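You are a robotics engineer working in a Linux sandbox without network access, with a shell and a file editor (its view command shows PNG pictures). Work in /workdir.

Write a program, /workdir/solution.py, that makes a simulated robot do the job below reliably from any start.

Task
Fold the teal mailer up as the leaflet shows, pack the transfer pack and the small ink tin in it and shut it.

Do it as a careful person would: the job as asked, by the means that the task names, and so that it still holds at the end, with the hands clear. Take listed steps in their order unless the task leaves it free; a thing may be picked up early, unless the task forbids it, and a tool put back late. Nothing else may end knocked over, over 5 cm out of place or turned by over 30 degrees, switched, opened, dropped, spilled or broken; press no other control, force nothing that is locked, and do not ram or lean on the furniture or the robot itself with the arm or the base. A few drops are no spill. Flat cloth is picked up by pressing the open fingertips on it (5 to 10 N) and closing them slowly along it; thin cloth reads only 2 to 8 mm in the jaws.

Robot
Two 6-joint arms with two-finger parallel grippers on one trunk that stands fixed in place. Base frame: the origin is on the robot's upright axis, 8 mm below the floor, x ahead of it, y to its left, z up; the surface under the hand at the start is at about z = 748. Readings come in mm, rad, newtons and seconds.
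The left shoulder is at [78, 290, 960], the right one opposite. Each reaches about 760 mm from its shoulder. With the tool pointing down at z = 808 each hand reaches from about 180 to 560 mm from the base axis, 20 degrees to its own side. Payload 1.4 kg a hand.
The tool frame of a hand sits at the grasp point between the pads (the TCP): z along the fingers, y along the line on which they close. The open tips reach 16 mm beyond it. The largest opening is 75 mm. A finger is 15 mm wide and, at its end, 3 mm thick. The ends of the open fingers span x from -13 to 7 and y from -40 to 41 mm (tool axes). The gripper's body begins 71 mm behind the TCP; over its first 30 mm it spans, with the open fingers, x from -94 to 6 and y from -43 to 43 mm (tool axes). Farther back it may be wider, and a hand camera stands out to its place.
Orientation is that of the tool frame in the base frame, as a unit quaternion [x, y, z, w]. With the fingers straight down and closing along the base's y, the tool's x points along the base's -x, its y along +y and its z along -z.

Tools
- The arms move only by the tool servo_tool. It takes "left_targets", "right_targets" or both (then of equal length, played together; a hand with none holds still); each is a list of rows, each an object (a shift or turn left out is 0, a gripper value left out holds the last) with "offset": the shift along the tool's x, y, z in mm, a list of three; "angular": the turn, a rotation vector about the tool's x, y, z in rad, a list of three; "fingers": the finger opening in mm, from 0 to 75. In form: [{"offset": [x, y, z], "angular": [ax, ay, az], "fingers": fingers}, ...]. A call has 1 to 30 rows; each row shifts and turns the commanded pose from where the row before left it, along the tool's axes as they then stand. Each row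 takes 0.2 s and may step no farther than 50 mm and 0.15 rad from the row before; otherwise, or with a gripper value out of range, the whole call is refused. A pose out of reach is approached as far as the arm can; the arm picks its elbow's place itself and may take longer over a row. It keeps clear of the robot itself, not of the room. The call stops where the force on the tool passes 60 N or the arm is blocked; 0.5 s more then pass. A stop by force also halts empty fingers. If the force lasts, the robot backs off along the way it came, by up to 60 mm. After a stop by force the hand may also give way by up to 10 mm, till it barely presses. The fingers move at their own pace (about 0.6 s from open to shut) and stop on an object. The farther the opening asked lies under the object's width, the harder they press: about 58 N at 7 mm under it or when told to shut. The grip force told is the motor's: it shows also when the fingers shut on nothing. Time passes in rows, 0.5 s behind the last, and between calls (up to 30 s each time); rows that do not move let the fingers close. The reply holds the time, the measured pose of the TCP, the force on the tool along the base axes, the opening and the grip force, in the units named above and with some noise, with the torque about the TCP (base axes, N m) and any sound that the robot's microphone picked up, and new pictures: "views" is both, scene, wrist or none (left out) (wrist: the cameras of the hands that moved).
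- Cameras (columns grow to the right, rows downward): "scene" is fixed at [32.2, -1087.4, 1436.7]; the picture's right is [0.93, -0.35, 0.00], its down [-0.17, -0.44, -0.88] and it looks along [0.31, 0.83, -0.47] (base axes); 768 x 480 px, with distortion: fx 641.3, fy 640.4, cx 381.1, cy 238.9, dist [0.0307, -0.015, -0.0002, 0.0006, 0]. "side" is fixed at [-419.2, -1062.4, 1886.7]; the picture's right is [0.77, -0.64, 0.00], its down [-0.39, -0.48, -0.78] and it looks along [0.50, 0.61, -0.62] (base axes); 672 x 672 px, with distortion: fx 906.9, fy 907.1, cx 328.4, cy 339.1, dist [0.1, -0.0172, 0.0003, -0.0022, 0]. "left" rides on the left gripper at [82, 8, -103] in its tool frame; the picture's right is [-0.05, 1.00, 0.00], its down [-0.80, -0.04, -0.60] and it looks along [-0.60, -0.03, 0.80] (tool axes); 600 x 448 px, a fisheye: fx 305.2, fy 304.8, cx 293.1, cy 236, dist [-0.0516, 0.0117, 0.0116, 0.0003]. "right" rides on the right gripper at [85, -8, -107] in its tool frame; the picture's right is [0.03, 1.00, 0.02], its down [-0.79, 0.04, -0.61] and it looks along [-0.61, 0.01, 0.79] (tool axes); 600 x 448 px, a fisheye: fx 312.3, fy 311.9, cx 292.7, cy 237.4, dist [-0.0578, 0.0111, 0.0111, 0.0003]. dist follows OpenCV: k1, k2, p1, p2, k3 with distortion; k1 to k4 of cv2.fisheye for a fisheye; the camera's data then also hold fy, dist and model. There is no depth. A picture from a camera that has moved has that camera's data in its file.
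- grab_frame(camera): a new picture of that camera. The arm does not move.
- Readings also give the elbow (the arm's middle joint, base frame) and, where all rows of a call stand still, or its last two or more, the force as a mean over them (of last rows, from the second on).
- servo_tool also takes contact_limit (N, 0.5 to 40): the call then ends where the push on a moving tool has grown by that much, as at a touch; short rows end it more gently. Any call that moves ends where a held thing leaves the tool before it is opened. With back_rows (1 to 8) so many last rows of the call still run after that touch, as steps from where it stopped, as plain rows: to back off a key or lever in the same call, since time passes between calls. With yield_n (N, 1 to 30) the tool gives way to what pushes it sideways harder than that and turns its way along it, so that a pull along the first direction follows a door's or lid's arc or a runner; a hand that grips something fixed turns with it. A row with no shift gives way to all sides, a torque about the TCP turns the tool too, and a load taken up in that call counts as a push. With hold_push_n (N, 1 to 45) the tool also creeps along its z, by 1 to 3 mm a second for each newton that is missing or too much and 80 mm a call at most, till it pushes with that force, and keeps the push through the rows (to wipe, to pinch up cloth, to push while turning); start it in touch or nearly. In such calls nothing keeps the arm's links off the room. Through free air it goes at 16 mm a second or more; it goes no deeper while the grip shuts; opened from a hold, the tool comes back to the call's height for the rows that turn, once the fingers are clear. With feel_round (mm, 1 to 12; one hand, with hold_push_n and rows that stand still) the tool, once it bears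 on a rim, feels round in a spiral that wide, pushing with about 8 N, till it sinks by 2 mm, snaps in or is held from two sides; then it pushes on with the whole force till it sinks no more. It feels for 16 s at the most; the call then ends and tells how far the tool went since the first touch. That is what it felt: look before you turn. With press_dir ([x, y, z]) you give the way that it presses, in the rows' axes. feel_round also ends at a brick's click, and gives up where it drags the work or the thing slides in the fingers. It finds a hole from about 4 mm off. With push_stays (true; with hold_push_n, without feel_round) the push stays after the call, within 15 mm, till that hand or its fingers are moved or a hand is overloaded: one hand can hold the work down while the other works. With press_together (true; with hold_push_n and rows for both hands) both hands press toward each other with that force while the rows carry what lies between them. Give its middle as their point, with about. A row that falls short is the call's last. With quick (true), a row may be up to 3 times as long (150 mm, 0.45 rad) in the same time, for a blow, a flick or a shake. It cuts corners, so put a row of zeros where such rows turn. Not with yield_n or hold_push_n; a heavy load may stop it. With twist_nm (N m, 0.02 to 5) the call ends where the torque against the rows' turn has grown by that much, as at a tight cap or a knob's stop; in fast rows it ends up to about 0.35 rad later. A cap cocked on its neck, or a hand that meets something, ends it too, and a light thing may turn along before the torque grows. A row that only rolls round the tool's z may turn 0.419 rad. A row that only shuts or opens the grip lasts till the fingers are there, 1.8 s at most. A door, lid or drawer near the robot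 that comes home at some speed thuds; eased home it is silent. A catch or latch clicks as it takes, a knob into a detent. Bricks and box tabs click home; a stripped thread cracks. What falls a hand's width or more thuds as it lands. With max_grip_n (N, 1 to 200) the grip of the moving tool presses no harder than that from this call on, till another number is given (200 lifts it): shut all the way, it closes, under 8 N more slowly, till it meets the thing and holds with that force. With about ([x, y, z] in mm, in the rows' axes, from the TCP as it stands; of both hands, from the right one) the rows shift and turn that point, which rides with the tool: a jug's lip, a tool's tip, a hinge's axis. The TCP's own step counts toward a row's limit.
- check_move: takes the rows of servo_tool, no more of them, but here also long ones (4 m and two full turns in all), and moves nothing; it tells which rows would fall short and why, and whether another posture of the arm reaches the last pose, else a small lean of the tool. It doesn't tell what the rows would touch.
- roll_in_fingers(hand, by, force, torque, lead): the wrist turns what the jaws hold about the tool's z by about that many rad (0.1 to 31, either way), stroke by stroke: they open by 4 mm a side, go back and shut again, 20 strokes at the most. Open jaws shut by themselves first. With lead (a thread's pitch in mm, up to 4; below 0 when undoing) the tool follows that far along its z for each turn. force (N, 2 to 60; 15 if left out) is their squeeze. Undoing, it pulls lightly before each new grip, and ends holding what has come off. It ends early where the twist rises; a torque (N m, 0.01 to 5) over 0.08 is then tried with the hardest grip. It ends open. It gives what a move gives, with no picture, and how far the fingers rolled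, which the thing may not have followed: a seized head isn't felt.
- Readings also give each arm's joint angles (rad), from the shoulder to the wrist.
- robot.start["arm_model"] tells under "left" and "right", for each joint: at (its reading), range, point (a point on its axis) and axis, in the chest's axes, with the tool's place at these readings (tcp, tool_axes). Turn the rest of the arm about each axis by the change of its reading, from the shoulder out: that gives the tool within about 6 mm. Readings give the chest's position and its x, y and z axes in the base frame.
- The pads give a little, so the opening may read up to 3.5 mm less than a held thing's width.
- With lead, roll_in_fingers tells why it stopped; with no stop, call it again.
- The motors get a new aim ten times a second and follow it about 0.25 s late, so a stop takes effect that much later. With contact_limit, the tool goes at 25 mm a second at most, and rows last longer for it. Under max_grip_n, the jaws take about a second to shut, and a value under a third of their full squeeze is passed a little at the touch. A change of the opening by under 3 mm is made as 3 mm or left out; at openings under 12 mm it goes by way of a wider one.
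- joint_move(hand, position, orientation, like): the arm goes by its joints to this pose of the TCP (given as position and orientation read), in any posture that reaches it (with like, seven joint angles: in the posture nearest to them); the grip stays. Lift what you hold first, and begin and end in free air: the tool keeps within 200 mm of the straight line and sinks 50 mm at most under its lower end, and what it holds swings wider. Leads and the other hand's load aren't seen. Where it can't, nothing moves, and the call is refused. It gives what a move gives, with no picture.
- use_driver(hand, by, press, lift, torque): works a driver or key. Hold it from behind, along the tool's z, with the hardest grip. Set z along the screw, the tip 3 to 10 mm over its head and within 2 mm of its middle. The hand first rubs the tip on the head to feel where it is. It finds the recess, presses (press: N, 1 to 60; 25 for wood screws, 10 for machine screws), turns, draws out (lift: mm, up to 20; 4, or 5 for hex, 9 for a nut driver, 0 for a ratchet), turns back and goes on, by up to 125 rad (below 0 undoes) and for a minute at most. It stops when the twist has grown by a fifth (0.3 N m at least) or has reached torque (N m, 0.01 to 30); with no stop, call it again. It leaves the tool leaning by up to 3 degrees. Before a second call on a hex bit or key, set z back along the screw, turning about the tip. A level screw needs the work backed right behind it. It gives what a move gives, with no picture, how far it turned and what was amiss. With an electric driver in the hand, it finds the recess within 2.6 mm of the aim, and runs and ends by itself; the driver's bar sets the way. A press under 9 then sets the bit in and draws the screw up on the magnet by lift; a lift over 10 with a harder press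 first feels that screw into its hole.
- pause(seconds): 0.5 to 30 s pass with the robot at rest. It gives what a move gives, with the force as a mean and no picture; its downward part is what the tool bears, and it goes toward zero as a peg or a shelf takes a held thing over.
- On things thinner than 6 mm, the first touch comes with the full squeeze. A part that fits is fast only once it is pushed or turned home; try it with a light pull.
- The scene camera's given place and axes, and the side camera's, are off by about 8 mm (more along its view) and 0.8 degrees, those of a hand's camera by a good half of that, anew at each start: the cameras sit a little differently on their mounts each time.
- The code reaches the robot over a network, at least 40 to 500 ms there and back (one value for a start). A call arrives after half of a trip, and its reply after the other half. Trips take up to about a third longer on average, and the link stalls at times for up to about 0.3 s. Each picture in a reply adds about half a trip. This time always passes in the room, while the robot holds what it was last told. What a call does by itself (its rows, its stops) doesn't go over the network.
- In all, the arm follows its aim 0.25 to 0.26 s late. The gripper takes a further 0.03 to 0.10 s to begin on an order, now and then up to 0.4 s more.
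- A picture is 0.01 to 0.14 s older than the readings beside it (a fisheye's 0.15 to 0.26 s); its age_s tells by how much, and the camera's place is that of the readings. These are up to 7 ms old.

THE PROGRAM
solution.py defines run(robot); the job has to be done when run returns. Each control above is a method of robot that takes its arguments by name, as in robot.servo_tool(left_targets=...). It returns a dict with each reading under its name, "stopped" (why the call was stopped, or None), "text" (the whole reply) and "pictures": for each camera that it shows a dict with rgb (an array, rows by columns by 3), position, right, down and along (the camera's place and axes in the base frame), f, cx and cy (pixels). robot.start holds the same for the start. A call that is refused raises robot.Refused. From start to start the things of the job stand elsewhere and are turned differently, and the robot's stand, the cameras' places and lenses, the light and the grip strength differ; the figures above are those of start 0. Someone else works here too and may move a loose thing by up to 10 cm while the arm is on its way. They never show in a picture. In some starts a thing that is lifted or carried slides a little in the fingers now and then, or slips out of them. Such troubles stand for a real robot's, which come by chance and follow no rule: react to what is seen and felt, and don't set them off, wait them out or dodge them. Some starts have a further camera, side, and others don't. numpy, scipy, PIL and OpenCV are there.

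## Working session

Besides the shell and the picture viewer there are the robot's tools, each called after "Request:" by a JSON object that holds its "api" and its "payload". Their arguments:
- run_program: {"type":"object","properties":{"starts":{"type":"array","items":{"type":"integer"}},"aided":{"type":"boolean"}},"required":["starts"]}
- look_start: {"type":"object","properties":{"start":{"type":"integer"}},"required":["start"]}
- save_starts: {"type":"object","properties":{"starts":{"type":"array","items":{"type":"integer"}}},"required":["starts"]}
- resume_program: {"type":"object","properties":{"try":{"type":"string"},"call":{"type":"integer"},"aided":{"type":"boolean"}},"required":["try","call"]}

Start 0 reads:
clock: 0.0
left_position: [301.5, 142.5, 960.8]
left_orientation: [0.0, 1.0, -0.003, -0.001]
left_contact_force: [0.4, -0.2, 0.0]
left_ft_torque: [-0.01, 0.0, 0.0]
left_gripper_width: 75.0
left_grasp_force: 0.1
left_joint angles: [0.501, 0.206, 0.0, 1.674, 1.26, 1.566, 0.503]
left_elbow: [124.8, 263.9, 1218.0]
right_position: [256.3, -90.4, 1023.4]
right_orientation: [-0.001, 1.0, 0.004, -0.002]
right_contact_force: [0.4, -0.9, -0.4]
right_ft_torque: [-0.01, -0.01, 0.01]
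right_gripper_width: 75.0
right_grasp_force: 0.2
right_joint angles: [0.714, 0.19, 0.0, 1.443, 1.504, 1.562, 0.71]
right_elbow: [112.9, -253.9, 1219.0]
chest position: [-0.0, 0.0, 960.1]
chest axes: [[1.0, 0.0, 0.0], [0.0, 1.0, 0.0], [0.0, 0.0, 1.0]]
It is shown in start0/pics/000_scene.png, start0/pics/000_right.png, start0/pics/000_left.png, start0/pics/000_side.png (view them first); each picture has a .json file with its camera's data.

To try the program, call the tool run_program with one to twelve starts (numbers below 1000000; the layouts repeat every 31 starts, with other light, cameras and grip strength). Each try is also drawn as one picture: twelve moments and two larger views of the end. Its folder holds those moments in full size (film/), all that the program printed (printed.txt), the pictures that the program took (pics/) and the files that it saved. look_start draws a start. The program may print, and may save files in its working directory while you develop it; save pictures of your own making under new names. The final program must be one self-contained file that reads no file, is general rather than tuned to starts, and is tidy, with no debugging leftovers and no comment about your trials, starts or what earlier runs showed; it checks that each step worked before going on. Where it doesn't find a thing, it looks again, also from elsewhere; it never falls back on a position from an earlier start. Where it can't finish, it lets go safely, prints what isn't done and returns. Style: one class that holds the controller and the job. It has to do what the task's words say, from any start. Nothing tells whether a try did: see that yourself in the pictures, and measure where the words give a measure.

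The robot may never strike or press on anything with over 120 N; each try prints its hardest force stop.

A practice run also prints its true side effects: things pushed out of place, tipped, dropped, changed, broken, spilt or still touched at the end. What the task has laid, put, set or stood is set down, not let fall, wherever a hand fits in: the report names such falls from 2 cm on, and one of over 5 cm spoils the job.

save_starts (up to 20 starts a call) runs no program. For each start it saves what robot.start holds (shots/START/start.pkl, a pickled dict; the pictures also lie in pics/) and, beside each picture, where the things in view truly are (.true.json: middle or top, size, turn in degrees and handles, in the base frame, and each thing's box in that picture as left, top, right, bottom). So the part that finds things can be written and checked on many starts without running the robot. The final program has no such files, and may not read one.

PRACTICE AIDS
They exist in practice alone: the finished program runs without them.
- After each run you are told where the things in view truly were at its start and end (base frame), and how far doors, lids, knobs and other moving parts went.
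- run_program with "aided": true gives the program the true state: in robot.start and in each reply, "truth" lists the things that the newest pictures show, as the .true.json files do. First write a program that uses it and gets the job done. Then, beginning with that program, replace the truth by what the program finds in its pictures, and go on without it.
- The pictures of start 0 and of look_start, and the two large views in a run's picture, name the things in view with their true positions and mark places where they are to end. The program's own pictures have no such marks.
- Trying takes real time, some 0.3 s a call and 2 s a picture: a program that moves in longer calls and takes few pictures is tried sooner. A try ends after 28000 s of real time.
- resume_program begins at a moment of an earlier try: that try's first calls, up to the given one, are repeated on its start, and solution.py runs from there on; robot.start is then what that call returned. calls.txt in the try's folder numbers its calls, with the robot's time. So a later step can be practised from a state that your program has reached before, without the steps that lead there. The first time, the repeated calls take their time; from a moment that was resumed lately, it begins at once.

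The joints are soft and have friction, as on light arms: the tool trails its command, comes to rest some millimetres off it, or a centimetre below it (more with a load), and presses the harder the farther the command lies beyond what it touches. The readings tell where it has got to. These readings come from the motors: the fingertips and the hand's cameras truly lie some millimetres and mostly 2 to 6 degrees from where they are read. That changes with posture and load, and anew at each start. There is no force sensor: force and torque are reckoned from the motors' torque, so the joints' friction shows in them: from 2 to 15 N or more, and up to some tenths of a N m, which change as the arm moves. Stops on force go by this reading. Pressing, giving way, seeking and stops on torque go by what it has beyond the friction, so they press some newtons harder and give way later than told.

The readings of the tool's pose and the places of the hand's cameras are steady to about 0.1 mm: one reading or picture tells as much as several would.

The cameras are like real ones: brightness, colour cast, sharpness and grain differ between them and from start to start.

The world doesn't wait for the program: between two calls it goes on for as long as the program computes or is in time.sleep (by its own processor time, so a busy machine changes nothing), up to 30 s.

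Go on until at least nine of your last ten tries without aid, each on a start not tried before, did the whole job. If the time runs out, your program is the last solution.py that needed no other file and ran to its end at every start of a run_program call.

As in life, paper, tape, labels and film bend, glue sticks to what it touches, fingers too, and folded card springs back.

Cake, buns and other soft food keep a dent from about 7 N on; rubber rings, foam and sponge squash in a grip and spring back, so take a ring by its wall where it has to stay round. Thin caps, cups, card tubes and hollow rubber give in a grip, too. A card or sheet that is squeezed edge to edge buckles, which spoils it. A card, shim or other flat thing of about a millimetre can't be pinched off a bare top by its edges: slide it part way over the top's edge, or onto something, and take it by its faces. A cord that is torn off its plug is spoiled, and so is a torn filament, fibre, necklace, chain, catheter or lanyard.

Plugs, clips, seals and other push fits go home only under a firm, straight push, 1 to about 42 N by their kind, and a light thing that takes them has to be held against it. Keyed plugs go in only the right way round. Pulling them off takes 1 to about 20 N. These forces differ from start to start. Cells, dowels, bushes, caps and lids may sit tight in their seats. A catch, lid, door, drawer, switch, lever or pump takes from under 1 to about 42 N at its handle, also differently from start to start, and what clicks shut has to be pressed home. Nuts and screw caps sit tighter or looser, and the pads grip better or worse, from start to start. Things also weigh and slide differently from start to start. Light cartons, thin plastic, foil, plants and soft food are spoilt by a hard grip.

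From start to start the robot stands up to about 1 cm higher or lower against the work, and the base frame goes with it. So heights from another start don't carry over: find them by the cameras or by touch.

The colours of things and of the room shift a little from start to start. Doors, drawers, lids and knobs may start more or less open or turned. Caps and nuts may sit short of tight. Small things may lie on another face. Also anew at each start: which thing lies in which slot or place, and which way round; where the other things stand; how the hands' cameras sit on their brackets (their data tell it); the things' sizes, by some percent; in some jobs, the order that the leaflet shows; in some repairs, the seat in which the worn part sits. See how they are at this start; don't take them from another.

```bash
cd /workdir; ls -laR . | head -50; for f in start0/pics/*.json; do echo $f; cat $f; echo; done; nproc; free -g; python3 -c "import cv2, scipy, numpy, sys; print(cv2.__version__, scipy.__version__, numpy.__version__, sys.version)"
```

```text
.:
total 16
drwxr-xr-x  4 agent agent 4096 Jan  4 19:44 .
drwxr-xr-x 22 root  root  4096 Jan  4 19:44 ..
drwxr-xr-x  2 agent agent 4096 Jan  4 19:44 pics
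drwxr-xr-x  3 agent agent 4096 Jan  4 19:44 start0

./pics:
total 8
drwxr-xr-x 2 agent agent 4096 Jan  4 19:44 .
drwxr-xr-x 4 agent agent 4096 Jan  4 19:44 ..

./start0:
total 12
drwxr-xr-x 3 agent agent 4096 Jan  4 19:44 .
drwxr-xr-x 4 agent agent 4096 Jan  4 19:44 ..
drwxr-xr-x 2 agent agent 4096 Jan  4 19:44 pics

./start0/pics:
total 1844
drwxr-xr-x 2 agent agent   4096 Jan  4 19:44 .
drwxr-xr-x 3 agent agent   4096 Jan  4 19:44 ..
-rw-r--r-- 1 agent agent    272 Jan  1  1970 000_left.json
-rw-r--r-- 1 agent agent 360662 Jan  1  1970 000_left.png
-rw-r--r-- 1 agent agent    274 Jan  1  1970 000_right.json
-rw-r--r-- 1 agent agent 322327 Jan  1  1970 000_right.png
-rw-r--r-- 1 agent agent    274 Jan  1  1970 000_scene.json
-rw-r--r-- 1 agent agent 518776 Jan  1  1970 000_scene.png
-rw-r--r-- 1 agent agent    272 Jan  1  1970 000_side.json
-rw-r--r-- 1 agent agent 653974 Jan  1  1970 000_side.png
start0/pics/000_left.json
{"position": [219.8, 150.6, 1064.7], "right": [0.0546, 0.9985, -0.0036], "down": [0.8011, -0.0416, 0.5971], "along": [0.596, -0.0354, -0.8023], "f": 305.2, "cx": 293.1, "cy": 236.0, "fy": 304.8, "dist": [-0.0516, 0.0117, 0.0116, 0.0003], "model": "fisheye", "age_s": 0.24}
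start0/pics/000_right.json
{"position": [172.2, -100.5, 1129.8], "right": [-0.0341, 0.9994, -0.0091], "down": [0.7918, 0.0326, 0.6099], "along": [0.6099, 0.0136, -0.7924], "f": 312.3, "cx": 292.7, "cy": 237.4, "fy": 311.9, "dist": [-0.0578, 0.0111, 0.0111, 0.0003], "model": "fisheye", "age_s": 0.231}
start0/pics/000_scene.json
{"position": [32.2, -1087.4, 1436.7], "right": [0.9349, -0.3549, 0.0], "down": [-0.1654, -0.4358, -0.8847], "along": [0.314, 0.8271, -0.4661], "f": 641.3, "cx": 381.1, "cy": 238.9, "fy": 640.4, "dist": [0.0307, -0.015, -0.0002, 0.0006, 0], "model": "radial", "age_s": 0.101}
start0/pics/000_side.json
{"position": [-419.2, -1062.4, 1886.7], "right": [0.7718, -0.6358, 0.0], "down": [-0.3946, -0.479, -0.7841], "along": [0.4985, 0.6052, -0.6207], "f": 906.9, "cx": 328.4, "cy": 339.1, "fy": 907.1, "dist": [0.1, -0.0172, 0.0003, -0.0022, 0], "model": "radial", "age_s": 0.1}
2
               total        used        free      shared  buff/cache   available
Mem:               3           0           3           0           0           3
Swap:              0           0           0
4.12.0 1.16.1 2.3.5 3.13.15 (main, Aug  5 2026, 12:25:43) [GCC 15.3.0]
```

View /workdir/start0/pics/000_scene.png

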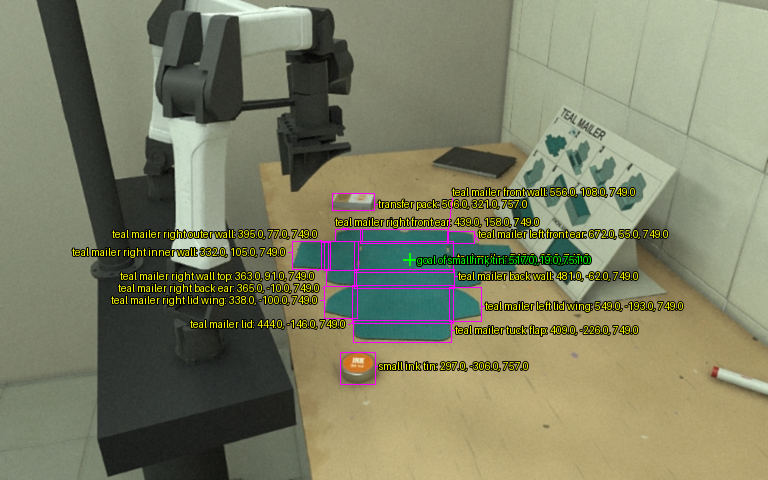

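View /workdir/start0/pics/000_right.png

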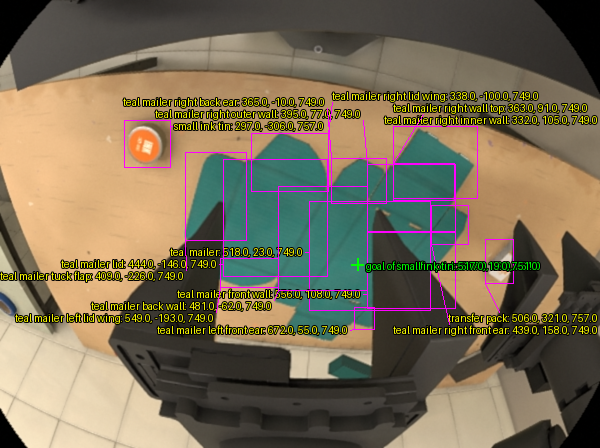

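View /workdir/start0/pics/000_left.png

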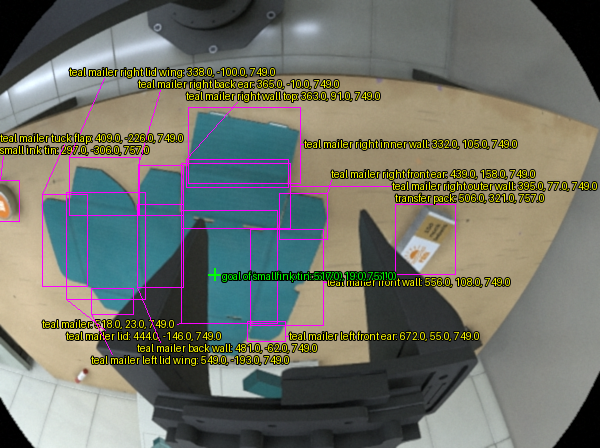

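View /workdir/start0/pics/000_side.png

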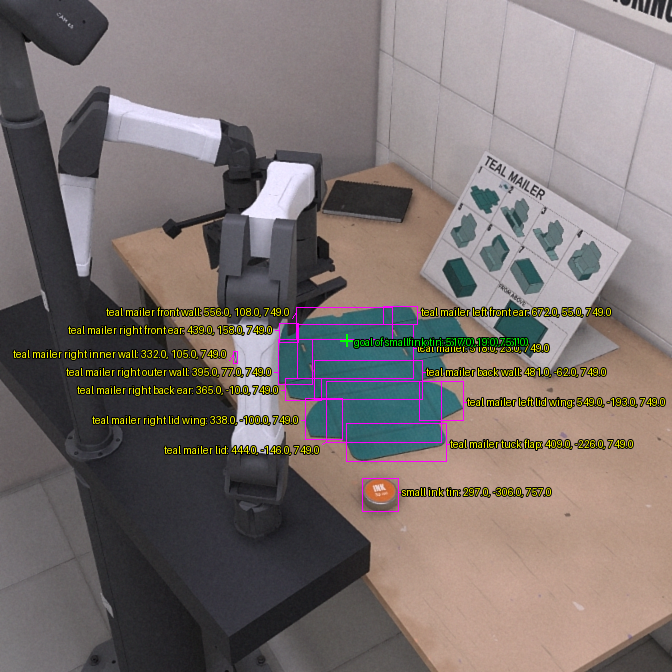

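Request:
{"api": "save_starts", "payload": {"starts": [0,1,2,3,4,5,6,7,8,9,10,11]}}

```text
shots/0: start.pkl, pics/000_scene.true.json, pics/000_right.true.json, pics/000_left.true.json, pics/000_side.true.json
shots/1: start.pkl, pics/000_scene.true.json, pics/000_right.true.json, pics/000_left.true.json, pics/000_side.true.json
shots/2: start.pkl, pics/000_scene.true.json, pics/000_right.true.json, pics/000_left.true.json, pics/000_side.true.json
shots/3: start.pkl, pics/000_scene.true.json, pics/000_right.true.json, pics/000_left.true.json, pics/000_side.true.json
shots/4: start.pkl, pics/000_scene.true.json, pics/000_right.true.json, pics/000_left.true.json, pics/000_side.true.json
shots/5: start.pkl, pics/000_scene.true.json, pics/000_right.true.json, pics/000_left.true.json, pics/000_side.true.json
shots/6: start.pkl, pics/000_scene.true.json, pics/000_right.true.json, pics/000_left.true.json, pics/000_side.true.json
shots/7: start.pkl, pics/000_scene.true.json, pics/000_right.true.json, pics/000_left.true.json, pics/000_side.true.json
shots/8: start.pkl, pics/000_scene.true.json, pics/000_right.true.json, pics/000_left.true.json, pics/000_side.true.json
shots/9: start.pkl, pics/000_scene.true.json, pics/000_right.true.json, pics/000_left.true.json, pics/000_side.true.json
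shots/10: start.pkl, pics/000_scene.true.json, pics/000_right.true.json, pics/000_left.true.json, pics/000_side.true.json
shots/11: start.pkl, pics/000_scene.true.json, pics/000_right.true.json, pics/000_left.true.json, pics/000_side.true.json
```

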